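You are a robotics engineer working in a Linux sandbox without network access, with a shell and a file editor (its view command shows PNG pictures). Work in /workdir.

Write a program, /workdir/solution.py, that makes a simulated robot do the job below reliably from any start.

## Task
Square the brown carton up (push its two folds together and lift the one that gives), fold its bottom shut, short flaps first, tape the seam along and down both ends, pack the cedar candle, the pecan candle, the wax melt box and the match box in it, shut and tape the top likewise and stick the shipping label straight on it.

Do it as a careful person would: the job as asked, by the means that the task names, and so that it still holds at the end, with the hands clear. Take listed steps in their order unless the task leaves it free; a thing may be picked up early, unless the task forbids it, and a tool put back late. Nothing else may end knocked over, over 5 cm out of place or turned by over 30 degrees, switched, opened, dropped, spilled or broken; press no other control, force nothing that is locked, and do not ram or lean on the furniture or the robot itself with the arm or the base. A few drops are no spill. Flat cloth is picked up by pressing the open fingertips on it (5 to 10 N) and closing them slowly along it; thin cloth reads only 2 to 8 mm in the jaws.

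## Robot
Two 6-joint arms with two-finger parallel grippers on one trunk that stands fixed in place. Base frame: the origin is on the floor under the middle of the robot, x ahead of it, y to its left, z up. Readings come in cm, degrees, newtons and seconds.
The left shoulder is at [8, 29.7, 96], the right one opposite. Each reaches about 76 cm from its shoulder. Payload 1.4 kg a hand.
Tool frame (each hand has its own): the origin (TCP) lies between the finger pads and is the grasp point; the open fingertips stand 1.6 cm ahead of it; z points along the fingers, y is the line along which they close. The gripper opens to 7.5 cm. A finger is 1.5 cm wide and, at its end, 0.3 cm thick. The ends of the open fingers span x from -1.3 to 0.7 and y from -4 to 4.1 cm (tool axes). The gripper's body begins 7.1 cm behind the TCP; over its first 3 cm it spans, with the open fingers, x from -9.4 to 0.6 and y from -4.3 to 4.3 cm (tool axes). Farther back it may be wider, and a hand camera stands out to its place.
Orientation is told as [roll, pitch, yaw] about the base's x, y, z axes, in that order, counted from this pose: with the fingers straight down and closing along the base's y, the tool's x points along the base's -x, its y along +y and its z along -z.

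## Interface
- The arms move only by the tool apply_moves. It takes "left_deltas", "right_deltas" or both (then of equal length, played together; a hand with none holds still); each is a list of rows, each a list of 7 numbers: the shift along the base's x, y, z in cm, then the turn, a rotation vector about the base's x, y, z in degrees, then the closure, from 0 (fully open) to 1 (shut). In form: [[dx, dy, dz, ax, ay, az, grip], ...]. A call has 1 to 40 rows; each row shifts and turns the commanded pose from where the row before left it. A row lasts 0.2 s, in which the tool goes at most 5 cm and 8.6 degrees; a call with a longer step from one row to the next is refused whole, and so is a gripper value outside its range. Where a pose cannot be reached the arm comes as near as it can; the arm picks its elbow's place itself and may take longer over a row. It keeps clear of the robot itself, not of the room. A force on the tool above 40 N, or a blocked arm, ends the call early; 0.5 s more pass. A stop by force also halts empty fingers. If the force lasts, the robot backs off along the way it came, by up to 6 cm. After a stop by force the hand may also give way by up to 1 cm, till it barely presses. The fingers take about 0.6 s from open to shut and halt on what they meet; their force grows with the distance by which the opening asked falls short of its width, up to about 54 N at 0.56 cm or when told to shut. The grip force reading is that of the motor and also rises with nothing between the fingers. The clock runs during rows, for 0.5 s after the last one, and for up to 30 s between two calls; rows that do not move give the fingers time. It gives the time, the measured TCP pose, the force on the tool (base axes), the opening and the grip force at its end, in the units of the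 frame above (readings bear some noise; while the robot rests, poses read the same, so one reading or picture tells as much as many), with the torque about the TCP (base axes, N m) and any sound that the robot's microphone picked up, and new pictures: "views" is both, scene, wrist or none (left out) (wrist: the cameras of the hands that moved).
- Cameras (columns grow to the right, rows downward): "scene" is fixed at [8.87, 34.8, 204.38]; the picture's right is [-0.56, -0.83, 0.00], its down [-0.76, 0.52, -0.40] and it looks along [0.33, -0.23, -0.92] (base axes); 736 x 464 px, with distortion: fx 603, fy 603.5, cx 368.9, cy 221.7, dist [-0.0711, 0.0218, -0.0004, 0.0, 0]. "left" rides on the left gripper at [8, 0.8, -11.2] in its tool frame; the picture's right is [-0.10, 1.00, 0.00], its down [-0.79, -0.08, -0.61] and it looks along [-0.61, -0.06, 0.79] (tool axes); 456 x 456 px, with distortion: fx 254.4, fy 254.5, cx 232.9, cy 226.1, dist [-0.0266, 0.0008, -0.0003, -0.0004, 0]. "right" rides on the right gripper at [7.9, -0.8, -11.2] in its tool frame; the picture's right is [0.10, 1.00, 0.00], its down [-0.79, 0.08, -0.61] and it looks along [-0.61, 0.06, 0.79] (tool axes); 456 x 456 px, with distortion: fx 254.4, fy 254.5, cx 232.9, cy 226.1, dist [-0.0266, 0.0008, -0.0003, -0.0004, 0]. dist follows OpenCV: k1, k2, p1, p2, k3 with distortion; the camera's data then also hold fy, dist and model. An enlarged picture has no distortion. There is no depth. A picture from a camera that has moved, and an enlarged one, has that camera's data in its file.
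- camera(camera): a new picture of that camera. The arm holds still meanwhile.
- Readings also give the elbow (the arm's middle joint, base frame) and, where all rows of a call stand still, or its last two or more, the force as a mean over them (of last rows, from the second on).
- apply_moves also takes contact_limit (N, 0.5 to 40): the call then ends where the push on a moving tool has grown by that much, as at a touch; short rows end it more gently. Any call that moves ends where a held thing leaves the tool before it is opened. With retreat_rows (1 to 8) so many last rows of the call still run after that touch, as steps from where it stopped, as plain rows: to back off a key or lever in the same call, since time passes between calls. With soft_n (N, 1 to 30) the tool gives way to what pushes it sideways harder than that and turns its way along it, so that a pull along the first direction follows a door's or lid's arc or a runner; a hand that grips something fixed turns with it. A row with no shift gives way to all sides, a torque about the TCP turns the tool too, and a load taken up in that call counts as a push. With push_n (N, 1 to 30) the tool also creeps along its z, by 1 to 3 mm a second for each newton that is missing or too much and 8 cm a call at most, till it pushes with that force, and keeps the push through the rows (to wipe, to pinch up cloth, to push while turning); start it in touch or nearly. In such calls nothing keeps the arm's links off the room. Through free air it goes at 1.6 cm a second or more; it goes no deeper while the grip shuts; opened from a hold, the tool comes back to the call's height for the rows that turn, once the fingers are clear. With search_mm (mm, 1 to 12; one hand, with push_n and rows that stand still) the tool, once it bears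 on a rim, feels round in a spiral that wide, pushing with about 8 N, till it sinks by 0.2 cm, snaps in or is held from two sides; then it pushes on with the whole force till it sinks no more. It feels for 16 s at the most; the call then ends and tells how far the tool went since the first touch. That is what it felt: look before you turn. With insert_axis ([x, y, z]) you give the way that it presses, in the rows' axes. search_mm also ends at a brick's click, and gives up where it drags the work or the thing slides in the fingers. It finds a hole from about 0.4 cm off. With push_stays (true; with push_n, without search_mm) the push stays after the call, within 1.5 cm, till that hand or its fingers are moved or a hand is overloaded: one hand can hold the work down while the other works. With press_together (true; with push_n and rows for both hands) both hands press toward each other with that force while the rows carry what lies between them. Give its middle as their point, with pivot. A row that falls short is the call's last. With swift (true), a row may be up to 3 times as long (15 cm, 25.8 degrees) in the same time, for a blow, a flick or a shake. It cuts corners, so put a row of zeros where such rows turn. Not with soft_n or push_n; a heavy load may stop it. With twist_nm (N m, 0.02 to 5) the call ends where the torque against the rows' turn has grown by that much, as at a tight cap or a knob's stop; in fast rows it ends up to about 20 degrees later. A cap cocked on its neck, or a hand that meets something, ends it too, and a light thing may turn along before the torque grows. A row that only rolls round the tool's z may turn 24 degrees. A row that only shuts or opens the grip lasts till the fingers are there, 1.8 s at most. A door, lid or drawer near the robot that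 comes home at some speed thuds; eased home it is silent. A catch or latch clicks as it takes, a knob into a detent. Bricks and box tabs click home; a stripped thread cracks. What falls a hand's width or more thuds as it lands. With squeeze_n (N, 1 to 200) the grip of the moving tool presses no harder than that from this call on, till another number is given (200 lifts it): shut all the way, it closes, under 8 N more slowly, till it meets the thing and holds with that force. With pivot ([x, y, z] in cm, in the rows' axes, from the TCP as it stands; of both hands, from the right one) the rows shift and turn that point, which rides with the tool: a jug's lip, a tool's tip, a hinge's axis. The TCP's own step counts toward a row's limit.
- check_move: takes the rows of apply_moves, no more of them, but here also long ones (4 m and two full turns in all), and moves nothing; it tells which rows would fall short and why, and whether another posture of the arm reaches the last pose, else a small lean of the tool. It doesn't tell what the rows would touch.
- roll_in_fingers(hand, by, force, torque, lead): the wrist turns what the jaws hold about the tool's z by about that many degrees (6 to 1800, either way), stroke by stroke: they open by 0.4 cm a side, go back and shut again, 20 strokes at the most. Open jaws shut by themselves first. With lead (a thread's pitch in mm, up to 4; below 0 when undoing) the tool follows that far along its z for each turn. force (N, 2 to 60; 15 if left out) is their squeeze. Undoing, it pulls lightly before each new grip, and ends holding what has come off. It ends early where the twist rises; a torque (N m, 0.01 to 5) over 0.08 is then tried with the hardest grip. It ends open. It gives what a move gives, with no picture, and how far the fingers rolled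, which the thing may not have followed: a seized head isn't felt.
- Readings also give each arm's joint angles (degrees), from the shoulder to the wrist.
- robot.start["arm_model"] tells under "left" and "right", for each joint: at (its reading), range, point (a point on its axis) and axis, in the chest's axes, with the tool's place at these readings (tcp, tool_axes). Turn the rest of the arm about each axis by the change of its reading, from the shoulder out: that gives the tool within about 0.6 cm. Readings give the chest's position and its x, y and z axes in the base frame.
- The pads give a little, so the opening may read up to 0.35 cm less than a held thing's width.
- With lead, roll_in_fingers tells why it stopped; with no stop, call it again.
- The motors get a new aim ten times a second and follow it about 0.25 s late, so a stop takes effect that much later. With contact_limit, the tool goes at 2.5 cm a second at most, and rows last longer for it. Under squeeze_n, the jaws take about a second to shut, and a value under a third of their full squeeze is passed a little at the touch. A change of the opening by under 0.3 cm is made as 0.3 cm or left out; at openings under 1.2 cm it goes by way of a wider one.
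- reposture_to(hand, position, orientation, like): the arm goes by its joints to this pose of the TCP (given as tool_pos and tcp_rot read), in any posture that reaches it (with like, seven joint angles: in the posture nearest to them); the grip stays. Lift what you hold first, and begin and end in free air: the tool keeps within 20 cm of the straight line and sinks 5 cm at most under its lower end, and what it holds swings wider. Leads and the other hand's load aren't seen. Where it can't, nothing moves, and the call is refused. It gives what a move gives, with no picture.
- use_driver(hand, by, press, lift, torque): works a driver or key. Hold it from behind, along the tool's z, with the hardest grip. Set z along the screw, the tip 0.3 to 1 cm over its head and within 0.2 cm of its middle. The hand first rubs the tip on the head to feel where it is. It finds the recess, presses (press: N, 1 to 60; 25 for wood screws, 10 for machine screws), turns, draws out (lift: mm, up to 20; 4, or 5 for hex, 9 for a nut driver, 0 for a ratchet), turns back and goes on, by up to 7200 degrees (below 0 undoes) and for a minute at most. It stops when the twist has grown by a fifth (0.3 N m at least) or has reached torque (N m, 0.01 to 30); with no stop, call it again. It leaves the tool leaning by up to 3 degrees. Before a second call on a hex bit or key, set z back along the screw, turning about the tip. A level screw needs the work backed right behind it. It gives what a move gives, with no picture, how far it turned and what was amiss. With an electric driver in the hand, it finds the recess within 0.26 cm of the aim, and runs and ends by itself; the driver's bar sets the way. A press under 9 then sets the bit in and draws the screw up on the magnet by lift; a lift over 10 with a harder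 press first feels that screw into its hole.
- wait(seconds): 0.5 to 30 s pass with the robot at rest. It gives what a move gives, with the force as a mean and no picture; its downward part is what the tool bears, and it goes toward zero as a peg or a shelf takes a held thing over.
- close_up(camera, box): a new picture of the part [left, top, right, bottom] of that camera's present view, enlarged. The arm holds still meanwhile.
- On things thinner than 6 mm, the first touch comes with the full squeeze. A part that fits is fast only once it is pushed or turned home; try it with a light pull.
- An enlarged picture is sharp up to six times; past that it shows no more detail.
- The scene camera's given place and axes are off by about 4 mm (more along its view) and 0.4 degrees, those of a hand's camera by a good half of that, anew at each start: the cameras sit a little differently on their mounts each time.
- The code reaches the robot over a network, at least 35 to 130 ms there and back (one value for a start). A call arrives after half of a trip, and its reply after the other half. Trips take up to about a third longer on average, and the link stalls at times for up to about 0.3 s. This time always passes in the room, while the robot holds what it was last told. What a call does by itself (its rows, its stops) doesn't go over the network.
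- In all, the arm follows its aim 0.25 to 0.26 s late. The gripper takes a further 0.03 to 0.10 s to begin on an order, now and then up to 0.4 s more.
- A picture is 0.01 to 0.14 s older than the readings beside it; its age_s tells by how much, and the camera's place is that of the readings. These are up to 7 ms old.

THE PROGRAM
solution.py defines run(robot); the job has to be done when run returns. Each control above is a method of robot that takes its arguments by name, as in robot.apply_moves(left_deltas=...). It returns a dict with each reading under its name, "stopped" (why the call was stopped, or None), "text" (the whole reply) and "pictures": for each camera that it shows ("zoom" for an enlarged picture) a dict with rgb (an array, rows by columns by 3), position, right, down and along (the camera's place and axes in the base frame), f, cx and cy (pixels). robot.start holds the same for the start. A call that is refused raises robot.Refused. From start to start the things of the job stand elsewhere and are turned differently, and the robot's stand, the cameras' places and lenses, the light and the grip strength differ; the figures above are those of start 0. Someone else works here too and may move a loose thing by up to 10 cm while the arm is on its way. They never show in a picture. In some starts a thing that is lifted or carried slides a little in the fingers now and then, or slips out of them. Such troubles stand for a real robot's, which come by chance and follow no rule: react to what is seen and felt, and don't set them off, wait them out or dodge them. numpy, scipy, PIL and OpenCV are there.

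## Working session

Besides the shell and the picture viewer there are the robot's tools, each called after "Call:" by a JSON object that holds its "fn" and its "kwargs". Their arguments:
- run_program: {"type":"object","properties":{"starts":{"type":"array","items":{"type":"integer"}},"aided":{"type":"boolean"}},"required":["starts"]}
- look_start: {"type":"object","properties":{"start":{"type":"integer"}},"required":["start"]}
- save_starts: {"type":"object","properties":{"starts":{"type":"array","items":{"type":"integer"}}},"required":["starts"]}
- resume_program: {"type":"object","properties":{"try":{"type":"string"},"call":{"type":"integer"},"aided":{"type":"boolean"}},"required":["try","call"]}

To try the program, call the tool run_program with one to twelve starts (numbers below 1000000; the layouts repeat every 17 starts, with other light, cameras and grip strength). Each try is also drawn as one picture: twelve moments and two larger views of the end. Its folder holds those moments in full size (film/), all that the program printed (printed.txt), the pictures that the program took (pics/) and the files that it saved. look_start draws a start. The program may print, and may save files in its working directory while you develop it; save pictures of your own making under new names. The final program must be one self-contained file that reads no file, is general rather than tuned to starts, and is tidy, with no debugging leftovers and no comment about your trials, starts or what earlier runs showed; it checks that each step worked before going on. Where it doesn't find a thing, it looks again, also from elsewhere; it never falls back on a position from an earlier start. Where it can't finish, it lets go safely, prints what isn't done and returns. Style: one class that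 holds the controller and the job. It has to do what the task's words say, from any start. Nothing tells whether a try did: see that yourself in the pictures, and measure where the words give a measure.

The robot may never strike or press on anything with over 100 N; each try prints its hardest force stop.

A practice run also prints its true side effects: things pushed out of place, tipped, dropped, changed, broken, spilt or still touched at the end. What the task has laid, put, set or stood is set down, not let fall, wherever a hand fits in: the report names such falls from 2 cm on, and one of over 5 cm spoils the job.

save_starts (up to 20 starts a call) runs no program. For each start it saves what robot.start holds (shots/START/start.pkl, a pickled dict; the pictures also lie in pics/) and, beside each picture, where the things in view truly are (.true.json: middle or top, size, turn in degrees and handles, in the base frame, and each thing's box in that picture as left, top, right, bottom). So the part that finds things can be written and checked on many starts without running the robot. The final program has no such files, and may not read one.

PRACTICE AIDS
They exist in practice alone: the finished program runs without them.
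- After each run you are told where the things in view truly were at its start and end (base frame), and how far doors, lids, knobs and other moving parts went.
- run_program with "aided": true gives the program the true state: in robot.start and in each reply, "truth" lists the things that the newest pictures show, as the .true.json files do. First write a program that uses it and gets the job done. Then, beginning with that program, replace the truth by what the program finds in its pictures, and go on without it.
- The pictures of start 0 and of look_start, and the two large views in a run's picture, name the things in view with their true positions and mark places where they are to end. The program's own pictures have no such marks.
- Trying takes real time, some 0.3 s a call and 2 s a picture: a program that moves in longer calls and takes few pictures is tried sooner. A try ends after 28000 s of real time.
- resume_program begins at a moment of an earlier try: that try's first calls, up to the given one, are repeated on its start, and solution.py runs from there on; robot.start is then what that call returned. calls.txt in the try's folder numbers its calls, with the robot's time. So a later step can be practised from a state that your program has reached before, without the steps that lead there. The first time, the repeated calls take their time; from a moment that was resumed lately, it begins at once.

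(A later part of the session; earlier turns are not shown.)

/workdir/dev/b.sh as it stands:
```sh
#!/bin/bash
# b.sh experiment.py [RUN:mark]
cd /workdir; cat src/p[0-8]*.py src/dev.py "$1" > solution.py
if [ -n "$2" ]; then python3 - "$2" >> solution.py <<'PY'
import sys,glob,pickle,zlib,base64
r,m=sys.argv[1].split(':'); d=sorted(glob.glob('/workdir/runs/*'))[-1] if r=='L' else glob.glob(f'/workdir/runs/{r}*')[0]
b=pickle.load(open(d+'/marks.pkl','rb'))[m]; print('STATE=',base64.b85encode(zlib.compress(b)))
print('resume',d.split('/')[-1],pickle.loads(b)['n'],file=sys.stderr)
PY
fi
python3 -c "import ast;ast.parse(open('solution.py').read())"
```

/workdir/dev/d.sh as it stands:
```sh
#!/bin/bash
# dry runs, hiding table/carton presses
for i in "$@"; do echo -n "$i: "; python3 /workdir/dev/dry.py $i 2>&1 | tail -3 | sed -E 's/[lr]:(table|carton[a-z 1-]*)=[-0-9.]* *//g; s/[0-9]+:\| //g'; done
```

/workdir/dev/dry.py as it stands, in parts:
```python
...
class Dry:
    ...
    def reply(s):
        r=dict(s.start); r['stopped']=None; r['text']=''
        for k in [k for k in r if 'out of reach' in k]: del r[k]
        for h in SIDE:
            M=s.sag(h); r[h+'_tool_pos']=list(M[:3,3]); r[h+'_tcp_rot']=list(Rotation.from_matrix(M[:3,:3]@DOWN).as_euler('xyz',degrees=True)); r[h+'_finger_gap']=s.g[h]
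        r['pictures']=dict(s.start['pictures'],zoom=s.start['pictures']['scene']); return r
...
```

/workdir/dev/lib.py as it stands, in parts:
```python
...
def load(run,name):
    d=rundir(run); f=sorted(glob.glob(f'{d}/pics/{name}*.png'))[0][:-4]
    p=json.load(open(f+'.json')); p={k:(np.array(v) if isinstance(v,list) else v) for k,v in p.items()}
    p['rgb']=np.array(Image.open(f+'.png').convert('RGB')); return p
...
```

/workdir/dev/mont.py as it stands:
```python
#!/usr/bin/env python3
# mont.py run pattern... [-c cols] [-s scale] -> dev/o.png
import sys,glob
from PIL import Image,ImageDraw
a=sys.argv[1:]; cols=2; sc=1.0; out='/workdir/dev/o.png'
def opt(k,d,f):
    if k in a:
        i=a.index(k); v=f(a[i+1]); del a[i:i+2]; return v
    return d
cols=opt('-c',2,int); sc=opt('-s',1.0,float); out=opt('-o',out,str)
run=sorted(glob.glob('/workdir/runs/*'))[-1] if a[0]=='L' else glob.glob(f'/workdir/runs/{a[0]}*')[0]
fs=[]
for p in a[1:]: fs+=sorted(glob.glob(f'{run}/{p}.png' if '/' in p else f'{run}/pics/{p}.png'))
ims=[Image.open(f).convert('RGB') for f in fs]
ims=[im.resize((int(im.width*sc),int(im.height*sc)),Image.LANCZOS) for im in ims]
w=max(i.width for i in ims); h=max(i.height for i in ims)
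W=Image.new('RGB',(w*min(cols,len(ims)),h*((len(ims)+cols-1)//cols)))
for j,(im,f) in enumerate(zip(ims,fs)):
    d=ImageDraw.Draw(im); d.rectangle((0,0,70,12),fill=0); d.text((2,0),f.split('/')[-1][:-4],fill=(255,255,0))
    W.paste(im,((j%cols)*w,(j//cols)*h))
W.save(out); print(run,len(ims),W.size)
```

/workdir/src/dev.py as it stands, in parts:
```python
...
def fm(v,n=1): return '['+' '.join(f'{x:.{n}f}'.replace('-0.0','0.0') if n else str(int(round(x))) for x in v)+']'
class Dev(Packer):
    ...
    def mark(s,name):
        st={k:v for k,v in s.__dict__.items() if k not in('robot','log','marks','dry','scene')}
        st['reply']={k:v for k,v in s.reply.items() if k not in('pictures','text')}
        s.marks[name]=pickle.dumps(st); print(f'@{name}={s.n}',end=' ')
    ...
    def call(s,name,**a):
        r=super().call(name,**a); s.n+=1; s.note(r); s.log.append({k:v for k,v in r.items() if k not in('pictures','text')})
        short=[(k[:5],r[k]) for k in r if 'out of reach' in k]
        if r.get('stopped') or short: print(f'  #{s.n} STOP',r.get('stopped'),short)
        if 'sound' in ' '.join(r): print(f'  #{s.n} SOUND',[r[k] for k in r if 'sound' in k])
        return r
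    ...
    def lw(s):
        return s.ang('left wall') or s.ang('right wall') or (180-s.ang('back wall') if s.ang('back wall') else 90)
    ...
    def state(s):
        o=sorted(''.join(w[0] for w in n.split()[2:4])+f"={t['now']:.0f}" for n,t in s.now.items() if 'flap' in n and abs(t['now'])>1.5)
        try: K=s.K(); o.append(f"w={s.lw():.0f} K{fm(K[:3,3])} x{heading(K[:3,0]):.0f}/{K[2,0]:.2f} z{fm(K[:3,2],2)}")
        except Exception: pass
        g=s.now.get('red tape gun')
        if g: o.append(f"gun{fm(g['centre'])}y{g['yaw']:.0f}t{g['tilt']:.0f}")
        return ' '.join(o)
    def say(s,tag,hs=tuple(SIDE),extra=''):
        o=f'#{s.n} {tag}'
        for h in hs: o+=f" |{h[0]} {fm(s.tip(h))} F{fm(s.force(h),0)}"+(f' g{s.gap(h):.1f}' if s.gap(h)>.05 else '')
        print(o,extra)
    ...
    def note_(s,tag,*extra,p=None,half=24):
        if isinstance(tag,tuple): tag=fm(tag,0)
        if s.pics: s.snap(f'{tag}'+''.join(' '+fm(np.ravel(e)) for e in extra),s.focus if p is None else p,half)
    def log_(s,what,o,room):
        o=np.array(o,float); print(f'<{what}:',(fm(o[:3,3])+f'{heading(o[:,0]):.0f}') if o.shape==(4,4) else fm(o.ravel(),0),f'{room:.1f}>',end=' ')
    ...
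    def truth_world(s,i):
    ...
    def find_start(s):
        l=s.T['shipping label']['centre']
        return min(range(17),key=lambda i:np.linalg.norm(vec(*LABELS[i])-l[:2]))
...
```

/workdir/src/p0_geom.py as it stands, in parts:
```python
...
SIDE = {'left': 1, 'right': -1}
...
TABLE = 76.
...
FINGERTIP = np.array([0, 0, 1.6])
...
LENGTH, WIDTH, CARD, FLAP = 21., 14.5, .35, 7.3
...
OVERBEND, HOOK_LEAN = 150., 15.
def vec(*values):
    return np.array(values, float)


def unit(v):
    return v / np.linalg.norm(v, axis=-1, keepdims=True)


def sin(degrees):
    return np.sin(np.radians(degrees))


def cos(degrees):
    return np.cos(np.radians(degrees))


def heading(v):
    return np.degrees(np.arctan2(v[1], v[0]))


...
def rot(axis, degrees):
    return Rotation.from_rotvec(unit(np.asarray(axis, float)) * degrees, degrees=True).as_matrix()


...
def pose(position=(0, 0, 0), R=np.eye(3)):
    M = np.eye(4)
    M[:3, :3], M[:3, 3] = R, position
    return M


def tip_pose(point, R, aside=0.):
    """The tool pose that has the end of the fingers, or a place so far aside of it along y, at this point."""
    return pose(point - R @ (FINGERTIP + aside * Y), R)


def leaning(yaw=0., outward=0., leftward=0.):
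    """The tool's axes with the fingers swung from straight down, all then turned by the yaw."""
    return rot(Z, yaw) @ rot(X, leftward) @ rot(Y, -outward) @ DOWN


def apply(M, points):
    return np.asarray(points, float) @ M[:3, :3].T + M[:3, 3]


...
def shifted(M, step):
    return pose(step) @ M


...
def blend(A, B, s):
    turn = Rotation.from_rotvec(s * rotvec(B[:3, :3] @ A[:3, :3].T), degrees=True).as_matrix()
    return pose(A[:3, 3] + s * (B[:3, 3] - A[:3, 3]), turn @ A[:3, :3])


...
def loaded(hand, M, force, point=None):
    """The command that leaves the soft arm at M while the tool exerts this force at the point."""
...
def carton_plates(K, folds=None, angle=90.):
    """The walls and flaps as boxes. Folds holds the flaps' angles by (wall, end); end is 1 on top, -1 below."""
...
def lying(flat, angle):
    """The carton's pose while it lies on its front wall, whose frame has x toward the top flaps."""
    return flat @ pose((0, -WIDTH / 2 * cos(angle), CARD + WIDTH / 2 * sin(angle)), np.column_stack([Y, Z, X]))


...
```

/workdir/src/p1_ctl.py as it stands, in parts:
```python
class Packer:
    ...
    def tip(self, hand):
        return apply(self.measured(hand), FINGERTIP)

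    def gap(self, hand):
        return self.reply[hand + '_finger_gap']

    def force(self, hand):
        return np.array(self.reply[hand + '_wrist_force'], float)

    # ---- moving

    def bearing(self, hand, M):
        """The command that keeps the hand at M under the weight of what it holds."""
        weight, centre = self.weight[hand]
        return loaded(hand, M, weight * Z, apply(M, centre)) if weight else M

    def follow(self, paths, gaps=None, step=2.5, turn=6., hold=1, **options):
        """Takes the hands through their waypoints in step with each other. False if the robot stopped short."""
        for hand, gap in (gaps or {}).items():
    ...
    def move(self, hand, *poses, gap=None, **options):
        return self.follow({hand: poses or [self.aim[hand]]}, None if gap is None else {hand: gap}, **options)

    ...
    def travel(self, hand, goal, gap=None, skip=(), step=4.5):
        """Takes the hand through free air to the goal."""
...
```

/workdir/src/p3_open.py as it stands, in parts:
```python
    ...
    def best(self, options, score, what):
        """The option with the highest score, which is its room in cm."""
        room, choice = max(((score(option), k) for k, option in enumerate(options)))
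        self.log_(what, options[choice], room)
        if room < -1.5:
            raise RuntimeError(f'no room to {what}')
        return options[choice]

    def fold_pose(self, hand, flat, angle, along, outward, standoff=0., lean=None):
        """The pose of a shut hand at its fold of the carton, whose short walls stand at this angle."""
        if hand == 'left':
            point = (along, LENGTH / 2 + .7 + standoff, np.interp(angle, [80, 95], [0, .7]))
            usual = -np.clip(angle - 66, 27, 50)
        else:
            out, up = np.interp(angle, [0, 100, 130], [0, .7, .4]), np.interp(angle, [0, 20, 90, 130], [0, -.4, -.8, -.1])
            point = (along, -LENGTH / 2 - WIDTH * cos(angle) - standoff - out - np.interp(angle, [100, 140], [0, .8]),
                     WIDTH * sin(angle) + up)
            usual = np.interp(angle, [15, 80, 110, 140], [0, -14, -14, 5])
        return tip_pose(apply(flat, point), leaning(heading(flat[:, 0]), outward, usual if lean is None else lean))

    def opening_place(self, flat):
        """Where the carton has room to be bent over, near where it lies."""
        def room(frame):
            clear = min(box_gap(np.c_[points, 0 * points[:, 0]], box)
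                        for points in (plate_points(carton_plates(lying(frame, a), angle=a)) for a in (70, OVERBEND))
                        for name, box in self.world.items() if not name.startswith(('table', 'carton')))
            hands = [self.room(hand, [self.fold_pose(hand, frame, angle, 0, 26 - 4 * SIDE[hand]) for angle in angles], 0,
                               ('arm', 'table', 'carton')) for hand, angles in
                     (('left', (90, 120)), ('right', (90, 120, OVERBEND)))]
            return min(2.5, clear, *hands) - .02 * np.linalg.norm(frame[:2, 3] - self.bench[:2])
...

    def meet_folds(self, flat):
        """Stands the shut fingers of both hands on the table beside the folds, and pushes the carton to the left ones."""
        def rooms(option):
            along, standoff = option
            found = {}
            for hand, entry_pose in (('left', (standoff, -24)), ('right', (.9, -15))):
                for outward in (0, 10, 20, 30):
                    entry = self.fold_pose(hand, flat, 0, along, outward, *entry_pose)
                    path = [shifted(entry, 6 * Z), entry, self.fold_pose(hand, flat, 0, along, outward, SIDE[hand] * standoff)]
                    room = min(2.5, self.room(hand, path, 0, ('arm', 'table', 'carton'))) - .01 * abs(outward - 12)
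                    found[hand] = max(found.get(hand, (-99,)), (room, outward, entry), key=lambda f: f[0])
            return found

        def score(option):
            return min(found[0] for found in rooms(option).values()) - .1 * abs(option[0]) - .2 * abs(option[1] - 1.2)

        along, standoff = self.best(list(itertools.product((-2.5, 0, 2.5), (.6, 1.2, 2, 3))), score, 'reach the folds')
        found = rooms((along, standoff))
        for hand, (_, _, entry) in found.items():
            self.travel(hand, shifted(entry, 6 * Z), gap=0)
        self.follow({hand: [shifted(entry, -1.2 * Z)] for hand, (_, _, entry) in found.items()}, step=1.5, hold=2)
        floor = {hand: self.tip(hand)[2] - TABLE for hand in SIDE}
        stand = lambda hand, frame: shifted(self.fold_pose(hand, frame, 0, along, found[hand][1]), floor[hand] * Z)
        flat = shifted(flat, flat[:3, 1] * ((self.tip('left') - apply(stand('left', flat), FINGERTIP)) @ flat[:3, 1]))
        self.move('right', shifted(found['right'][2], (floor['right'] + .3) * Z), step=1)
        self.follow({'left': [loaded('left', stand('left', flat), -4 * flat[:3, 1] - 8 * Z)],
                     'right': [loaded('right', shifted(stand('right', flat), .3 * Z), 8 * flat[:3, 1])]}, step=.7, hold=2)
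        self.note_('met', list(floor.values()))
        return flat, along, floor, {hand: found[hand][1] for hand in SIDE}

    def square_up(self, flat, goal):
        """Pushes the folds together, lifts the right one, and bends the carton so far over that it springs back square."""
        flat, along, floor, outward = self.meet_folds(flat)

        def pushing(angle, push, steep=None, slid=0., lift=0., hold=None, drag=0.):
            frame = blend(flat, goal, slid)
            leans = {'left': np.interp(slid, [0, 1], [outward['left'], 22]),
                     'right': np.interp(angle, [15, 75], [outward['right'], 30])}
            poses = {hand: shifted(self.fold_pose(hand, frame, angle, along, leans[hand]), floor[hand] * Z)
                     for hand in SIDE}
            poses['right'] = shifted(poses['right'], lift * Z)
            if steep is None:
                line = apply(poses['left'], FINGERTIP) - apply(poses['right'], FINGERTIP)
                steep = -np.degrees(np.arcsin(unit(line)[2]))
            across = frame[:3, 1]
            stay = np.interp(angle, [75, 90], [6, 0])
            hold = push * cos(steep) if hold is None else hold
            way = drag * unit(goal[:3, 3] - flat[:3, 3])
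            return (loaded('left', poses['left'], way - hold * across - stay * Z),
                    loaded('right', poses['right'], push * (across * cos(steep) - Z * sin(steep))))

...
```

Call:
{"fn": "run_program", "kwargs": {"starts": [10,5], "aided": true}}

```text
start 10: the program ran to its end; ended at 65 s after 27 calls; force stops 0; side effects: none; picture: runs/027_start10/film.png
truly, at the start (base frame, cm): cedar candle middle [59.3, 21.6, 78.3], turned 171.0 degrees; brown carton inside top [44.4, 3.2, 83.6], turned -86.0 degrees; pecan candle middle [51.6, 30.6, 78.3], turned 171.0 degrees; wax melt box middle [50.4, 22.7, 77.8], turned 171.0 degrees; match box middle [60.7, 29.5, 77.5], turned 171.0 degrees; shipping label middle [50.9, -29.9, 83.5], turned -87.0 degrees; brown carton left bottom flap middle [40.3, 6.2, 76.8], turned to 0.0 degrees (shut 90.0, open 0.0); brown carton front bottom flap middle [40.1, 2.9, 76.2], turned to 0.0 degrees (shut 90.0, open 0.0); order tray middle [55.5, 26.2, 76.6], turned 171.0 degrees; brown carton left wall middle [48.6, 6.8, 76.8], turned to 2.0 degrees (shut 90.0, open 0.0); label feeder middle [53.5, -29.8, 79.7], turned -87.0 degrees; brown carton left top flap middle [57.0, 7.4, 76.8], turned to 0.0 degrees (shut 90.0, open 0.0); red tape gun middle [54.9, 45.6, 78.9], turned 7.0 degrees; brown carton right bottom flap middle [41.8, -14.7, 76.4], turned to -0.0 degrees (shut 90.0, open 0.0); brown carton front top flap middle [57.6, 4.2, 76.2], turned to 0.0 degrees (shut 90.0, open 0.0); brown carton back bottom flap middle [41.2, -11.5, 77.1], turned to 0.0 degrees (shut 90.0, open 0.0)
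truly, at the end (base frame, cm): cedar candle middle [59.3, 21.6, 78.3], turned 171.0 degrees; brown carton inside top [40.1, 1.0, 83.6], turned -90.0 degrees; pecan candle middle [51.6, 30.6, 78.3], turned 171.0 degrees; wax melt box middle [50.4, 22.7, 77.8], turned 171.0 degrees; match box middle [60.7, 29.5, 77.5], turned 171.0 degrees; shipping label middle [50.9, -29.9, 83.5], turned -87.0 degrees; brown carton left wall middle [44.5, 10.7, 83.6], turned to 82.2 degrees (shut 90.0, open 0.0); brown carton left bottom flap middle [36.1, 10.7, 83.6], turned to 0.1 degrees (shut 90.0, open 0.0); brown carton left top flap middle [52.8, 10.7, 83.6], turned to 1.2 degrees (shut 90.0, open 0.0); brown carton back wall middle [44.5, -0.9, 90.9], turned to 97.8 degrees (shut 90.0, open 0.0); brown carton front bottom flap middle [35.8, 1.0, 76.2], turned to 0.0 degrees (shut 90.0, open 0.0); brown carton back bottom flap middle [35.8, -1.0, 90.9], turned to -0.0 degrees (shut 90.0, open 0.0); label feeder middle [53.5, -29.8, 79.7], turned -87.0 degrees; brown carton right wall middle [44.6, -10.6, 83.5], turned to 82.2 degrees (shut 90.0, open 0.0); order tray middle [55.5, 26.2, 76.6], turned 171.0 degrees; brown carton right top flap middle [53.0, -10.6, 83.5], turned to -0.0 degrees (shut 90.0, open 0.0)
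truly, parts that move: brown carton left bottom flap turns from 90 (shut) to 0 (open) degrees: 0 at the start, 0 to 0.1 on the way, 0.1 at the end; brown carton front bottom flap turns from 90 (shut) to 0 (open) degrees: 0 at the start, 0 to 0 on the way, 0 at the end; brown carton left wall turns from 90 (shut) to 0 (open) degrees: 2 at the start, 2 to 135 on the way, 82.2 at the end; brown carton left top flap turns from 90 (shut) to 0 (open) degrees: 0 at the start, 0 to 1.3 on the way, 1.2 at the end; brown carton right bottom flap turns from 90 (shut) to 0 (open) degrees: -0 at the start, -0 to -0 on the way, -0 at the end; brown carton front top flap turns from 90 (shut) to 0 (open) degrees: 0 at the start, 0 to 0.1 on the way, 0.1 at the end; brown carton back bottom flap turns from 90 (shut) to 0 (open) degrees: 0 at the start, 0 to 0 on the way, -0 at the end; brown carton back wall turns from 90 (shut) to 0 (open) degrees: 178 at the start, 45 to 178 on the way, 97.8 at the end
<open the carton: [46.0 -6.5 76.0]2 2.5> <reach the folds: [0 1] 0.3> #7 met [1.2 -0.1] |l [48.3 16.0 77.2] F[2 4 8] |r [50.3 -19.4 76.0] F[1 -7 1] w=2 K[49.2 -1.4 76.7] x92/0.01 z[1.00 0.04 0.02]
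#9 30N |l [48.3 14.9 77.7] F[-2 27 5] |r [49.7 -18.4 77.9] F[3 -28 2] w=10 K[49.0 -1.2 77.6] x92/0.01 z[1.00 0.04 0.02]
#11 30 [33.4] |l [48.2 15.6 77.4] F[0 12 5] |r [50.4 -17.3 82.5] F[4 -12 4] w=30 K[49.2 -0.4 80.0] x93/0.01 z[1.00 0.05 0.01]
#13 95 |l [47.4 15.0 77.6] F[0 3 -2] |r [49.3 -4.2 88.9] F[-3 -7 0] w=115 K[48.2 4.6 83.8] x93/0.04 z[1.00 0.05 0.02]
#15 slid |l [44.7 2.4 79.1] F[-4 4 0] |r [46.0 -15.2 88.6] F[2 0 1] w=123 K[45.8 -6.8 84.5] x89/0.14 z[1.00 0.01 0.00]
#17 122 |l [45.7 5.0 77.5] F[0 2 -1] |r [44.9 -10.2 86.6] F[-3 -4 3] w=135 K[46.0 -3.1 83.0] x85/0.09 z[1.00 0.09 0.00]
#19 left off |l [40.4 14.3 85.8] F[1 0 -1] |r [44.6 -9.5 86.5] F[-1 -1 1] w=112 K[44.6 0.5 83.1] x93/-0.01 z[1.00 0.05 0.00]
#21 bent |l [40.5 14.9 85.5] F[1 3 -1] |r [44.7 -8.5 82.1] F[0 -3 6] w=120 K[44.6 3.0 82.6] x92/-0.00 z[1.00 0.04 0.00]
@bent=21 #23 back |l [40.4 14.8 85.6] F[2 0 -1] |r [46.3 -23.6 88.5] F[2 2 0] w=82 K[44.5 0.1 83.6] x90/0.00 z[1.00 0.01 0.00]
#25 off |l [40.4 14.8 85.6] F[3 0 0] |r [46.3 -26.5 94.0] F[1 0 -2] w=82 K[44.5 0.1 83.6] x90/0.00 z[1.00 0.01 0.00]
@open=25 #27 later |l [40.4 14.8 85.6] F[2 0 -1] |r [46.3 -26.5 94.0] F[-1 1 -1] w=82 K[44.5 0.1 83.6] x90/0.00 z[1.00 0.01 0.00]

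start 5: the program ran to its end; ended at 64 s after 27 calls; force stops 0; side effects: none; picture: runs/027_start5/film.png
truly, at the start (base frame, cm): brown carton middle [46.2, 3.0, 76.2], turned -92.0 degrees; cedar candle middle [62.0, 29.4, 78.3], turned -91.0 degrees; brown carton inside top [41.7, 3.2, 83.6], turned -92.0 degrees; pecan candle middle [54.0, 20.6, 78.3], turned -91.0 degrees; wax melt box middle [62.0, 20.4, 77.8], turned -91.0 degrees; match box middle [54.0, 29.7, 77.5], turned -91.0 degrees; shipping label middle [49.3, -35.9, 83.5], turned -118.0 degrees; brown carton back bottom flap middle [36.8, -11.1, 77.1], turned to 0.0 degrees (shut 90.0, open 0.0); brown carton back wall middle [45.6, -11.5, 77.1], turned to 178.0 degrees (shut 90.0, open 0.0); brown carton front bottom flap middle [37.5, 3.4, 76.2], turned to 0.0 degrees (shut 90.0, open 0.0); brown carton left bottom flap middle [38.0, 6.6, 76.8], turned to 0.0 degrees (shut 90.0, open 0.0); brown carton left wall middle [46.3, 6.3, 76.8], turned to 2.0 degrees (shut 90.0, open 0.0); brown carton back top flap middle [54.3, -11.8, 77.1], turned to 0.0 degrees (shut 90.0, open 0.0); brown carton front top flap middle [55.0, 2.6, 76.2], turned to 0.0 degrees (shut 90.0, open 0.0); brown carton left top flap middle [54.7, 5.9, 76.8], turned to 0.0 degrees (shut 90.0, open 0.0); teal t-shirt middle [49.1, 63.9, 79.1], its own corners (two of the hem, then the upper outer ends) [[45.9, 62.8, 76.9], [48.5, 62.2, 76.1], [54.9, 55.3, 76.1], [46.4, 73.9, 76.2]], the middle of its top edge [53.4, 65.6, 76.2], 21% lying open
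truly, at the end (base frame, cm): brown carton middle [45.6, 3.2, 76.2], turned -88.0 degrees; cedar candle middle [62.0, 29.4, 78.3], turned -91.0 degrees; brown carton inside top [41.2, 3.0, 83.6], turned -88.0 degrees; pecan candle middle [54.0, 20.6, 78.3], turned -91.0 degrees; wax melt box middle [62.0, 20.4, 77.8], turned -91.0 degrees; match box middle [54.0, 29.7, 77.5], turned -91.0 degrees; shipping label middle [49.3, -35.9, 83.5], turned -118.0 degrees; brown carton left bottom flap middle [37.2, 6.2, 76.8], turned to 0.0 degrees (shut 90.0, open 0.0); brown carton left wall middle [45.5, 6.4, 76.8], turned to 2.0 degrees (shut 90.0, open 0.0); brown carton front bottom flap middle [36.9, 2.9, 76.2], turned to 0.0 degrees (shut 90.0, open 0.0); brown carton left top flap middle [53.9, 6.6, 76.8], turned to 0.0 degrees (shut 90.0, open 0.0); brown carton front top flap middle [54.4, 3.4, 76.2], turned to 0.0 degrees (shut 90.0, open 0.0); label feeder middle [51.6, -37.1, 79.7], turned -118.0 degrees; order tray middle [57.9, 25.0, 76.6], turned -91.0 degrees; brown carton right wall middle [46.1, -14.6, 76.4], turned to 2.0 degrees (shut 90.0, open 0.0); brown carton back bottom flap middle [37.2, -11.6, 77.1], turned to 0.0 degrees (shut 90.0, open 0.0)
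truly, parts that move: brown carton back bottom flap turns from 90 (shut) to 0 (open) degrees: 0 at the start, 0 to 0 on the way, 0 at the end; brown carton back wall turns from 90 (shut) to 0 (open) degrees: 178 at the start, 178 to 178 on the way, 178 at the end; brown carton front bottom flap turns from 90 (shut) to 0 (open) degrees: 0 at the start, 0 to 0 on the way, 0 at the end; brown carton left bottom flap turns from 90 (shut) to 0 (open) degrees: 0 at the start, 0 to 0 on the way, 0 at the end; brown carton left wall turns from 90 (shut) to 0 (open) degrees: 2 at the start, 2 to 2 on the way, 2 at the end; brown carton back top flap turns from 90 (shut) to 0 (open) degrees: 0 at the start, 0 to 0 on the way, 0 at the end; brown carton front top flap turns from 90 (shut) to 0 (open) degrees: 0 at the start, 0 to 0 on the way, 0 at the end; brown carton left top flap turns from 90 (shut) to 0 (open) degrees: 0 at the start, 0 to 0 on the way, 0 at the end
<open the carton: [48.0 -9.5 76.0]-1 2.4> <reach the folds: [-2 1] 2.2> #7 met [0.1 0.6] |l [44.5 15.8 76.1] F[1 2 6] |r [43.5 -15.9 77.2] F[2 1 -1] w=2 K[46.0 -3.7 76.7] x87/-0.01 z[1.00 0.05 0.00]
#9 30N |l [38.5 5.4 80.5] F[0 1 0] |r [43.1 -4.7 83.1] F[0 0 -1] w=2 K[45.8 -5.2 76.7] x94/-0.01 z[1.00 0.07 0.00]
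#11 30 [22.5] |l [41.2 10.6 77.2] F[0 0 -1] |r [43.9 -10.8 83.6] F[1 0 -1] w=2 K[45.8 -5.2 76.7] x94/-0.01 z[1.00 0.07 0.00]
#13 95 |l [43.1 13.6 77.2] F[-1 0 0] |r [43.4 -2.1 89.8] F[-4 -4 -1] w=2 K[45.8 -4.2 76.7] x91/-0.01 z[1.00 0.03 0.00]
#15 slid |l [45.7 -1.7 79.6] F[-2 2 1] |r [45.0 -16.4 88.9] F[2 1 0] w=2 K[45.8 -4.2 76.7] x91/-0.01 z[1.00 0.03 0.00]
#17 122 |l [46.0 1.5 77.5] F[0 0 1] |r [43.9 -11.6 87.0] F[-1 0 1] w=2 K[45.8 -4.2 76.7] x91/-0.01 z[1.00 0.03 0.00]
#19 left off |l [41.1 11.8 84.7] F[2 -1 -1] |r [43.9 -11.6 87.0] F[0 0 2] w=2 K[45.8 -4.1 76.7] x92/-0.01 z[1.00 0.03 0.00]
#21 bent |l [41.1 11.8 84.7] F[1 0 -2] |r [43.5 -9.1 81.8] F[0 0 0] w=2 K[45.8 -4.1 76.7] x92/-0.01 z[1.00 0.03 0.00]
@bent=21 #23 back |l [41.1 11.8 84.7] F[2 -2 -1] |r [45.0 -26.4 89.3] F[1 0 0] w=2 K[45.8 -4.1 76.7] x92/-0.01 z[1.00 0.03 0.00]
#25 off |l [41.1 11.8 84.7] F[2 -1 -1] |r [44.9 -29.5 95.0] F[-1 0 -2] w=2 K[45.8 -4.2 76.7] x91/-0.01 z[1.00 0.02 0.00]
@open=25 #27 later |l [41.1 11.8 84.7] F[2 0 -1] |r [44.9 -29.5 95.0] F[0 -1 -1] w=2 K[45.8 -4.2 76.7] x91/-0.01 z[1.00 0.02 0.00]
```

```bash
cd /workdir && python3 - <<'E'
s=open('src/p3_open.py').read()
a=s.index("        self.move('right', shifted(found['right'][2]"); b=s.index("        self.note_('met'")
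s=s[:a]+"""        for push, press in ((4, 3), (9, 3)):
            self.follow({'left': [loaded('left', stand('left', flat), -(push - 4) * flat[:3, 1] - 8 * Z)],
                         'right': [loaded('right', stand('right', flat), push * flat[:3, 1] - press * Z)]}, step=.7, hold=2)
"""+s[b:]
s=s.replace("np.interp(angle, [80, 95], [0, .7]))","np.interp(angle, [80, 95], [0, .5]))")
s=s.replace("""            out, up = np.interp(angle, [0, 100, 130], [0, .7, .4]), np.interp(angle, [0, 20, 90, 130], [0, -.4, -.8, -.1])
            point = (along, -LENGTH / 2 - WIDTH * cos(angle) - standoff - out - np.interp(angle, [100, 140], [0, .8]),
                     WIDTH * sin(angle) + up)
            usual = np.interp(angle, [15, 80, 110, 140], [0, -14, -14, 5])
""","""            out, down = np.interp(angle, [0, 90, 125], [0, .6, 1.2]), np.interp(angle, [0, 20, 90], [0, .4, .8])
            point = (along, -LENGTH / 2 - WIDTH * cos(angle) - standoff - out, WIDTH * sin(angle) - down)
            usual = np.interp(angle, [15, 80], [0, -12])
""")
s=s.replace("(('left', (90, 120)), ('right', (90, 120, OVERBEND)))","(('left', (90, 125)), ('right', (90, 125)))")
a=s.index("        def pushing(angle, push, steep")
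s=s[:a]+'''        def pushing(angle, push, slid=0., lift=0., drag=0.):
            frame = blend(flat, goal, slid)
            leans = {'left': np.interp(slid, [0, 1], [outward['left'], 22]),
                     'right': np.interp(angle, [15, 75], [outward['right'], 30])}
            left, right = (shifted(self.fold_pose(hand, frame, angle, along, leans[hand]), floor[hand] * Z) for hand in SIDE)
            force = push * unit(apply(left, FINGERTIP) - apply(right, FINGERTIP))
            extra = drag * unit(goal[:3, 3] - flat[:3, 3]) - np.interp(angle, [75, 90], [6, 0]) * Z
            return loaded('left', left, extra - force * (1, 1, 0)), loaded('right', shifted(right, lift * Z), force)

        def run(*states, **options):
            self.follow(dict(zip(SIDE, zip(*states))), **options)

        run(pushing(0, 8), pushing(0, 8, lift=2.2), pushing(0, 30, lift=2.2), step=.8, turn=2, hold=3)
        run(pushing(14, 19), pushing(30, 14), step=.7, turn=2)
        self.note_('30', np.linalg.norm(self.tip('left') - self.tip('right')))
        run(*(pushing(angle, push) for angle, push in ((45, 10), (60, 7.5), (75, 6), (85, 5), (95, 4.5))), step=1, turn=3)
        run(pushing(95, 4.5, .05, drag=2), pushing(95, 4.5, 1, drag=2), step=1, turn=3)
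        self.note_('slid')
        run(pushing(110, 4.5, 1), pushing(124, 4.5, 1), step=1, turn=3, hold=3)
        self.note_('124')
        run(pushing(110, 2, 1), pushing(95, 1, 1), pushing(80, 0, 1), step=1.5, turn=3)
        across = goal[:3, 1]
        self.follow({'left': [shifted(self.aim['left'], 3 * across), shifted(self.aim['left'], 7 * across + 9 * Z)],
                     'right': [shifted(self.aim['right'], -6 * across), shifted(self.aim['right'], 6 * Z - 7 * across)]})

    def bend_over(self, K, angle, farthest):
        """Presses on top of the lying carton and takes it over to the farthest angle."""
        yaw = heading(K[:3, 0]) - 90
        flat = pose((*apply(K, (WIDTH / 2 * cos(angle), -WIDTH / 2 * sin(angle), 0))[:2], TABLE), rot(Z, yaw))
        across = flat[:3, 1]

        def on_top(at, press, push=0., lift=0.):
            point = apply(flat, (0, 4 - LENGTH / 2 - WIDTH * cos(at), WIDTH * sin(at) + 2 * CARD + lift))
            return loaded('right', tip_pose(point, leaning(yaw, 22, 0)), push * across - press * Z)

        self.travel('right', on_top(angle, 0, lift=4), gap=2)
        self.move('right', on_top(angle, 4, 1), step=1)
        way = np.linspace(angle, farthest, 8)[1:]
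        self.move('right', *(on_top(at, np.interp(at, [75, 90, 120, 150], [6, 9, 8, 6]),
                                    np.interp(at, [75, 100, 130], [2.5, 3, 0])) for at in way), step=1, hold=3)
        self.note_('bent')
        self.move('right', *(on_top(at, np.interp(at, [100, farthest], [0, 3])) for at in np.linspace(farthest, 95, 5)[1:]),
                  on_top(92, 0, lift=4), step=1)
'''
open('src/p3_open.py','w').write(s)
s=open('src/p1_ctl.py').read()
s=s.replace("    # ---- moving\n","""    def place_carton(self, K, folds=None, angle=90.):
        for name in [name for name in self.world if name.startswith('carton')]:
            del self.world[name]
        self.world.update(carton_plates(K, folds, angle))

    # ---- moving
""")
open('src/p1_ctl.py','w').write(s)
E
cat > dev/e13.py <<'E'
def experiment(c):
    c.truth_world(c.find_start()); F=c.flat()
    c.world['carton']=(F@pose((0,-7.2,.6)),vec(12.4,17.8,.6))
    goal=c.opening_place(F); c.focus=goal[:3,3]+8*Z
    c.square_up(F,goal); c.note_('rest')
    K,a=(lying(goal,75),75) if c.dry else (c.K(),c.lw())
    c.place_carton(K,None,a); c.mark('raised')
    if a<40: return
    c.bend_over(K,a,148); c.note_('off'); c.mark('open')
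E
dev/b.sh dev/e13.py; dev/d.sh 5 8
```

```text
5: 23:(24 calls)
8: 3:l:tray=0.0 | 4:l:item pecan candle=-1.2 l:tray=-1.0 | 5:l:item pecan candle=-1.2 l:tray=-0.7 | 8:l:item pecan candle=-0.9 l:tray=0.0 | 9:l:item pecan candle=0.1 | 11:l:item pecan candle=-0.6 l:tray=0.3 | 23:(24 calls)
```

Call:
{"fn": "run_program", "kwargs": {"starts": [5], "aided": true}}

```text
start 5: the program ran to its end; ended at 37 s after 18 calls; force stops 0; side effects: none; picture: runs/028_start5/film.png
truly, at the start (base frame, cm): brown carton middle [46.2, 3.0, 76.2], turned -92.0 degrees; cedar candle middle [62.0, 29.4, 78.3], turned -91.0 degrees; brown carton inside top [41.7, 3.2, 83.6], turned -92.0 degrees; pecan candle middle [54.0, 20.6, 78.3], turned -91.0 degrees; wax melt box middle [62.0, 20.4, 77.8], turned -91.0 degrees; match box middle [54.0, 29.7, 77.5], turned -91.0 degrees; shipping label middle [49.3, -35.9, 83.5], turned -118.0 degrees; brown carton back bottom flap middle [36.8, -11.1, 77.1], turned to 0.0 degrees (shut 90.0, open 0.0); brown carton back wall middle [45.6, -11.5, 77.1], turned to 178.0 degrees (shut 90.0, open 0.0); brown carton front bottom flap middle [37.5, 3.4, 76.2], turned to 0.0 degrees (shut 90.0, open 0.0); brown carton left bottom flap middle [38.0, 6.6, 76.8], turned to 0.0 degrees (shut 90.0, open 0.0); brown carton left wall middle [46.3, 6.3, 76.8], turned to 2.0 degrees (shut 90.0, open 0.0); brown carton back top flap middle [54.3, -11.8, 77.1], turned to 0.0 degrees (shut 90.0, open 0.0); brown carton front top flap middle [55.0, 2.6, 76.2], turned to 0.0 degrees (shut 90.0, open 0.0); brown carton left top flap middle [54.7, 5.9, 76.8], turned to 0.0 degrees (shut 90.0, open 0.0); teal t-shirt middle [49.1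, 63.9, 79.1], its own corners (two of the hem, then the upper outer ends) [[45.9, 62.8, 76.9], [48.5, 62.2, 76.1], [54.9, 55.3, 76.1], [46.4, 73.9, 76.2]], the middle of its top edge [53.4, 65.6, 76.2], 21% lying open
truly, at the end (base frame, cm): brown carton middle [46.3, 5.2, 76.2], turned -90.0 degrees; cedar candle middle [62.0, 29.4, 78.3], turned -91.0 degrees; brown carton inside top [41.8, 5.2, 83.6], turned -90.0 degrees; pecan candle middle [54.0, 20.6, 78.3], turned -91.0 degrees; wax melt box middle [62.0, 20.4, 77.8], turned -92.0 degrees; match box middle [54.0, 29.7, 77.5], turned -92.0 degrees; shipping label middle [49.3, -35.9, 83.5], turned -118.0 degrees; brown carton left wall middle [46.2, 8.5, 76.8], turned to 2.0 degrees (shut 90.0, open 0.0); brown carton left bottom flap middle [37.9, 8.5, 76.8], turned to 0.0 degrees (shut 90.0, open 0.0); brown carton front bottom flap middle [37.5, 5.2, 76.2], turned to 0.0 degrees (shut 90.0, open 0.0); brown carton left top flap middle [54.6, 8.5, 76.8], turned to 0.0 degrees (shut 90.0, open 0.0); brown carton front top flap middle [55.0, 5.3, 76.2], turned to 0.0 degrees (shut 90.0, open 0.0); brown carton back wall middle [46.3, -9.2, 77.1], turned to 178.0 degrees (shut 90.0, open 0.0); label feeder middle [51.6, -37.1, 79.7], turned -118.0 degrees; brown carton back bottom flap middle [37.6, -9.3, 77.1], turned to 0.0 degrees (shut 90.0, open 0.0); order tray middle [57.9, 25.1, 76.6], turned -92.0 degrees
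truly, parts that move: brown carton back bottom flap turns from 90 (shut) to 0 (open) degrees: 0 at the start, 0 to 0 on the way, 0 at the end; brown carton back wall turns from 90 (shut) to 0 (open) degrees: 178 at the start, 178 to 178 on the way, 178 at the end; brown carton front bottom flap turns from 90 (shut) to 0 (open) degrees: 0 at the start, 0 to 0 on the way, 0 at the end; brown carton left bottom flap turns from 90 (shut) to 0 (open) degrees: 0 at the start, 0 to 0 on the way, 0 at the end; brown carton left wall turns from 90 (shut) to 0 (open) degrees: 2 at the start, 2 to 2 on the way, 2 at the end; brown carton back top flap turns from 90 (shut) to 0 (open) degrees: 0 at the start, 0 to 0 on the way, 0 at the end; brown carton front top flap turns from 90 (shut) to 0 (open) degrees: 0 at the start, 0 to 0 on the way, 0 at the end; brown carton left top flap turns from 90 (shut) to 0 (open) degrees: 0 at the start, 0 to 0 on the way, 0 at the end
<open the carton: [48.0 -9.5 76.0]-1 2.4> <reach the folds: [-2 1] 2.2> #7 met [0.1 0.6] |l [44.4 15.7 76.1] F[0 3 7] |r [43.2 -16.1 76.8] F[1 1 0] w=2 K[46.3 -2.2 76.8] x86/0.02 z[1.00 0.06 0.00]
#10 30 [22.5] |l [41.1 10.4 77.1] F[-2 -1 2] |r [43.7 -10.9 83.8] F[2 0 0] w=2 K[46.0 -5.1 76.7] x95/-0.01 z[1.00 0.09 0.00]
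#13 slid |l [45.5 -1.2 78.9] F[-3 1 1] |r [44.9 -17.0 89.1] F[2 1 0] w=2 K[46.2 -3.6 76.7] x91/-0.01 z[1.00 0.02 0.00]
#15 124 |l [45.4 0.2 78.2] F[0 -1 2] |r [44.8 -10.9 87.2] F[-1 -2 0] w=2 K[46.2 -3.6 76.7] x91/-0.01 z[1.00 0.02 0.00]
#18 rest |l [43.4 9.5 82.5] F[0 0 -2] |r [45.0 -29.8 95.5] F[0 0 -1] w=2 K[46.3 -2.1 76.7] x90/-0.01 z[1.00 0.00 0.00]
@raised=18
```

```bash
cd /workdir && python3 - <<'E'
s=open('src/p3_open.py').read()
a=s.index("    def meet_folds"); b=s.index("    def square_up")
s=s[:a]+'''    def meet_folds(self, flat):
        """Feels for the table beside each fold with the shut fingers, and pushes the carton against the left ones."""
        across, leans = flat[:3, 1], {'left': -25, 'right': -15}

        def stances(option):
            along, shift = option

            def room(hand, outward):
                entry = self.fold_pose(hand, flat, 0, along, outward, .7, leans[hand])
                path = [shifted(entry, 6 * Z), entry, self.fold_pose(hand, flat, 0, along, outward, SIDE[hand] * shift)]
                return min(2.5, self.room(hand, path, 0, ('arm', 'table', 'carton'))) - .01 * abs(outward - 12)
            return {hand: max((room(hand, outward), outward) for outward in (0, 10, 20, 30)) for hand in SIDE}

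        along, shift = self.best(list(itertools.product((-2.5, 0, 2.5), (.5, 1.5, 2.5))), lambda option: min(
            stances(option).values())[0] - .1 * abs(option[0]) - .2 * option[1], 'reach the folds')
        outward = {hand: stance[1] for hand, stance in stances((along, shift)).items()}
        tap = lambda hand, standoff: self.fold_pose(hand, flat, 0, along, outward[hand], standoff, leans[hand])
        for hand in SIDE:
            self.travel(hand, shifted(tap(hand, -2.5), 6 * Z), gap=0)
        tops, floor = {}, {}
        for standoff in (-2.5, -.8, -.1, .6, 1.3, 2, 2.7):
            self.follow({hand: [shifted(self.aim[hand], 3.2 * Z * bool(tops)), shifted(tap(hand, standoff), 2.4 * Z),
                                shifted(tap(hand, standoff), -.8 * Z)] for hand in SIDE if hand not in floor}, step=1.2)
            for hand in set(SIDE) - set(floor):
                height = self.tip(hand)[2] - TABLE
                self.log_(hand[0], [10 * standoff], height)
                if height < tops.setdefault(hand, height) - .4:
                    floor[hand] = height
            if len(floor) == 2:
                break
        else:
            raise RuntimeError('found no place for the fingers beside the folds')
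        stand = lambda hand: shifted(self.fold_pose(hand, flat, 0, along, outward[hand]), floor[hand] * Z)
        flat = shifted(flat, across * ((self.tip('left') - apply(stand('left'), FINGERTIP)) @ across + shift - .5))
        self.move('left', shifted(stand('left'), .6 * Z), shifted(stand('left'), -1.2 * Z), step=1)
        for push in (4, 9):
            self.follow({'left': [loaded('left', stand('left'), -(push - 4) * across - 8 * Z)],
                         'right': [loaded('right', stand('right'), push * across - 2 * Z)]}, step=.7, hold=2)
        self.note_('met', list(floor.values()))
        return flat, along, floor, outward

'''+s[b:]
open('src/p3_open.py','w').write(s)
E
dev/b.sh dev/e13.py
```

```text
(no output)
```

Call:
{"fn": "run_program", "kwargs": {"starts": [5], "aided": true}}

```text
start 5: the program ran to its end; ended at 44 s after 22 calls; force stops 0; side effects: none; picture: runs/029_start5/film.png
truly, at the start (base frame, cm): brown carton middle [46.2, 3.0, 76.2], turned -92.0 degrees; cedar candle middle [62.0, 29.4, 78.3], turned -91.0 degrees; brown carton inside top [41.7, 3.2, 83.6], turned -92.0 degrees; pecan candle middle [54.0, 20.6, 78.3], turned -91.0 degrees; wax melt box middle [62.0, 20.4, 77.8], turned -91.0 degrees; match box middle [54.0, 29.7, 77.5], turned -91.0 degrees; shipping label middle [49.3, -35.9, 83.5], turned -118.0 degrees; brown carton back bottom flap middle [36.8, -11.1, 77.1], turned to 0.0 degrees (shut 90.0, open 0.0); brown carton back wall middle [45.6, -11.5, 77.1], turned to 178.0 degrees (shut 90.0, open 0.0); brown carton front bottom flap middle [37.5, 3.4, 76.2], turned to 0.0 degrees (shut 90.0, open 0.0); brown carton left bottom flap middle [38.0, 6.6, 76.8], turned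 to 0.0 degrees (shut 90.0, open 0.0); brown carton left wall middle [46.3, 6.3, 76.8], turned to 2.0 degrees (shut 90.0, open 0.0); brown carton back top flap middle [54.3, -11.8, 77.1], turned to 0.0 degrees (shut 90.0, open 0.0); brown carton front top flap middle [55.0, 2.6, 76.2], turned to 0.0 degrees (shut 90.0, open 0.0); brown carton left top flap middle [54.7, 5.9, 76.8], turned to 0.0 degrees (shut 90.0, open 0.0); teal t-shirt middle [49.1, 63.9, 79.1], its own corners (two of the hem, then the upper outer ends) [[45.9, 62.8, 76.9], [48.5, 62.2, 76.1], [54.9, 55.3, 76.1], [46.4, 73.9, 76.2]], the middle of its top edge [53.4, 65.6, 76.2], 21% lying open
truly, at the end (base frame, cm): brown carton middle [45.7, 4.9, 76.2], turned -91.0 degrees; cedar candle middle [62.0, 29.4, 78.3], turned -91.0 degrees; brown carton inside top [41.2, 5.0, 83.6], turned -91.0 degrees; pecan candle middle [54.0, 20.6, 78.3], turned -91.0 degrees; wax melt box middle [62.0, 20.4, 77.8], turned -91.0 degrees; match box middle [54.0, 29.7, 77.5], turned -91.0 degrees; shipping label middle [49.3, -35.9, 83.5], turned -118.0 degrees; brown carton left wall middle [45.7, 8.2, 76.8], turned to 2.0 degrees (shut 90.0, open 0.0); brown carton left bottom flap middle [37.4, 8.4, 76.8], turned to 0.0 degrees (shut 90.0, open 0.0); brown carton front bottom flap middle [36.9, 5.1, 76.2], turned to 0.0 degrees (shut 90.0, open 0.0); brown carton left top flap middle [54.1, 8.0, 76.8], turned to 0.0 degrees (shut 90.0, open 0.0); brown carton front top flap middle [54.4, 4.7, 76.2], turned to 0.0 degrees (shut 90.0, open 0.0); label feeder middle [51.6, -37.1, 79.7], turned -118.0 degrees; brown carton back wall middle [45.4, -9.6, 77.1], turned to 178.0 degrees (shut 90.0, open 0.0);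 brown carton back bottom flap middle [36.6, -9.4, 77.1], turned to 0.0 degrees (shut 90.0, open 0.0); order tray middle [57.9, 25.0, 76.6], turned -91.0 degrees
truly, parts that move: brown carton back bottom flap turns from 90 (shut) to 0 (open) degrees: 0 at the start, 0 to 0 on the way, 0 at the end; brown carton back wall turns from 90 (shut) to 0 (open) degrees: 178 at the start, 178 to 178 on the way, 178 at the end; brown carton front bottom flap turns from 90 (shut) to 0 (open) degrees: 0 at the start, 0 to 0 on the way, 0 at the end; brown carton left bottom flap turns from 90 (shut) to 0 (open) degrees: 0 at the start, 0 to 0 on the way, 0 at the end; brown carton left wall turns from 90 (shut) to 0 (open) degrees: 2 at the start, 2 to 2 on the way, 2 at the end; brown carton back top flap turns from 90 (shut) to 0 (open) degrees: 0 at the start, 0 to 0 on the way, 0 at the end; brown carton front top flap turns from 90 (shut) to 0 (open) degrees: 0 at the start, 0 to 0 on the way, 0 at the end; brown carton left top flap turns from 90 (shut) to 0 (open) degrees: 0 at the start, 0 to 0 on the way, 0 at the end
<open the carton: [48.0 -9.5 76.0]-1 2.4> <reach the folds: [-2 0] 2.1> <l: [-25] 1.0> <r: [-25] 1.1> <l: [-8] 0.9> <r: [-8] 1.1> <l: [-1] 0.2> <r: [-1] 0.7> <r: [6] 0.7> #11 met [0.2 0.7] |l [44.1 13.7 76.1] F[1 4 8] |r [43.2 -17.6 76.8] F[1 0 0] w=2 K[46.1 -4.1 76.8] x84/0.03 z[0.99 -0.11 0.00]
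#14 30 [22.4] |l [41.4 8.6 77.3] F[1 -1 0] |r [43.8 -12.7 83.9] F[2 0 -1] w=2 K[46.0 -7.4 76.7] x95/-0.01 z[1.00 0.08 0.00]
#17 slid |l [45.8 -1.4 78.9] F[-2 1 0] |r [45.1 -17.2 89.2] F[2 1 0] w=2 K[46.0 -6.0 76.7] x91/-0.01 z[1.00 0.02 0.00]
#19 124 |l [45.5 0.0 78.0] F[0 0 1] |r [44.9 -11.0 87.1] F[-2 -2 0] w=2 K[46.0 -6.0 76.7] x91/-0.01 z[1.00 0.02 0.00]
#22 rest |l [43.5 9.7 82.3] F[-1 0 -1] |r [45.0 -29.8 95.4] F[0 -1 -2] w=2 K[45.5 -2.4 76.7] x89/-0.01 z[1.00 0.02 0.00]
@raised=22
```

```bash
cd /workdir && ls runs/029_start5/pics runs/029_start5/film; python3 - <<'E'
import pickle
L=pickle.load(open('runs/029_start5/replies.pkl','rb'))
for i,r in enumerate(L[:11]):
    if 'left_tool_pos' in r: print(i+1,r['right_tool_pos'],r['right_tcp_rot'],r['right_wrist_force'],r['left_wrist_force'])
E
python3 dev/mont.py 029 '*11_zoom' 'film/0[234]*' -c 2 -s 0.8
```

```text
runs/029_start5/film:
00_0s.png
01_5s.png
02_12s.png
03_12s.png
04_18s.png
05_20s.png
06_25s.png
07_32s.png
08_39s.png
09_39s.png
10_44s.png
11_44s.png

runs/029_start5/pics:
000_left.json
000_left.png
000_right.json
000_right.png
000_scene.json
000_scene.png
013_scene.json
013_scene.png
014_zoom.json
014_zoom.png
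018_zoom.json
018_zoom.png
022_zoom.json
022_zoom.png
025_zoom.json
025_zoom.png
029_zoom.json
029_zoom.png
1 [31.02, -11.23, 97.62] [-0.2, 1.1, 0.3] [-1.2, 0.3, -0.1] [-0.1, 0.4, 1.0]
2 [42.85, -18.51, 83.93] [-14.3, -10.0, 0.1] [-0.6, 1.4, 0.9] [-0.3, 1.1, 0.9]
3 [42.72, -18.63, 78.63] [-14.4, -9.9, 0.3] [-2.5, 2.1, 10.9] [-2.3, 1.7, 7.7]
4 [42.91, -20.29, 78.59] [-14.5, -10.3, 0.3] [-2.0, 1.2, 11.2] [-3.3, 1.7, 7.4]
5 [43.02, -20.99, 78.24] [-14.5, -10.5, 0.2] [-3.0, 0.0, 4.6] [-1.4, 1.1, 4.8]
6 [42.77, -21.59, 78.2] [-14.7, -10.4, 0.3] [-1.4, 2.2, 5.2] [0.2, 0.1, 1.9]
7 [42.78, -21.59, 78.2] [-14.7, -10.4, 0.3] [-0.4, 1.2, 5.3] [-1.0, 1.8, 6.4]
8 [42.6, -20.55, 78.16] [3.0, -9.7, -2.1] [1.2, 0.1, 2.2] [1.1, -0.1, 7.5]
9 [42.87, -17.87, 78.36] [9.3, -10.4, -1.6] [1.3, 0.3, -0.3] [1.4, 3.9, 7.7]
/workdir/runs/029_start5 3 (1024, 640)
```

View /workdir/dev/o.png

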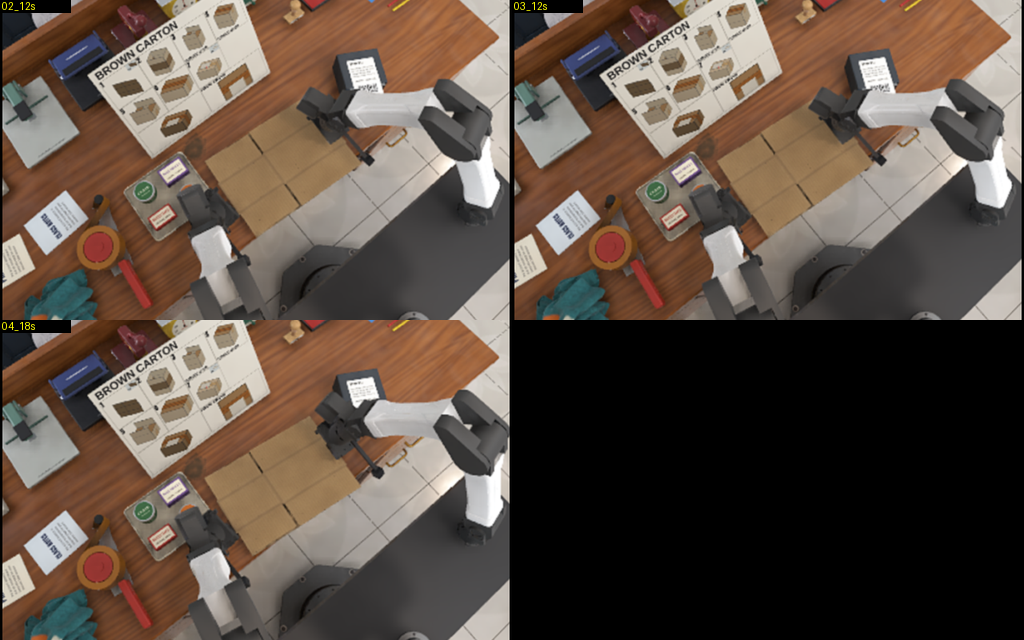

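```bash
cd /workdir && cat > dev/e14.py <<'E'
def experiment(c):
    c.truth_world(c.find_start()); F=c.flat()
    c.world['carton']=(F@pose((0,-7.2,.6)),vec(12.4,17.8,.6))
    P=lambda so,lean: c.fold_pose('right',F,0,-2.5,10,so,lean)
    L=c.fold_pose('left',F,0,-2.5,10,.3,-25)
    c.travel('left',shifted(L,6*Z),gap=0); c.travel('right',shifted(P(.6,-15),6*Z),gap=0)
    c.follow({'left':[shifted(L,-1.2*Z)],'right':[shifted(P(.6,-15),-.8*Z)]},step=1.2)
    def look(t):
        p=c.call('close_up',camera='right',box=[130,130,330,330]); c.say(t,extra=fm(c.reply['right_tcp_rot'])+c.state())
    look('down')
    for push,press in ((0,2),(2,2),(4,2),(6,2),(9,2)):
        c.move('right',loaded('right',shifted(P(-.5,0),.7*Z),push*F[:3,1]-press*Z),step=.7,hold=2); look(push)
E
dev/b.sh dev/e14.py
```

```text
(no output)
```

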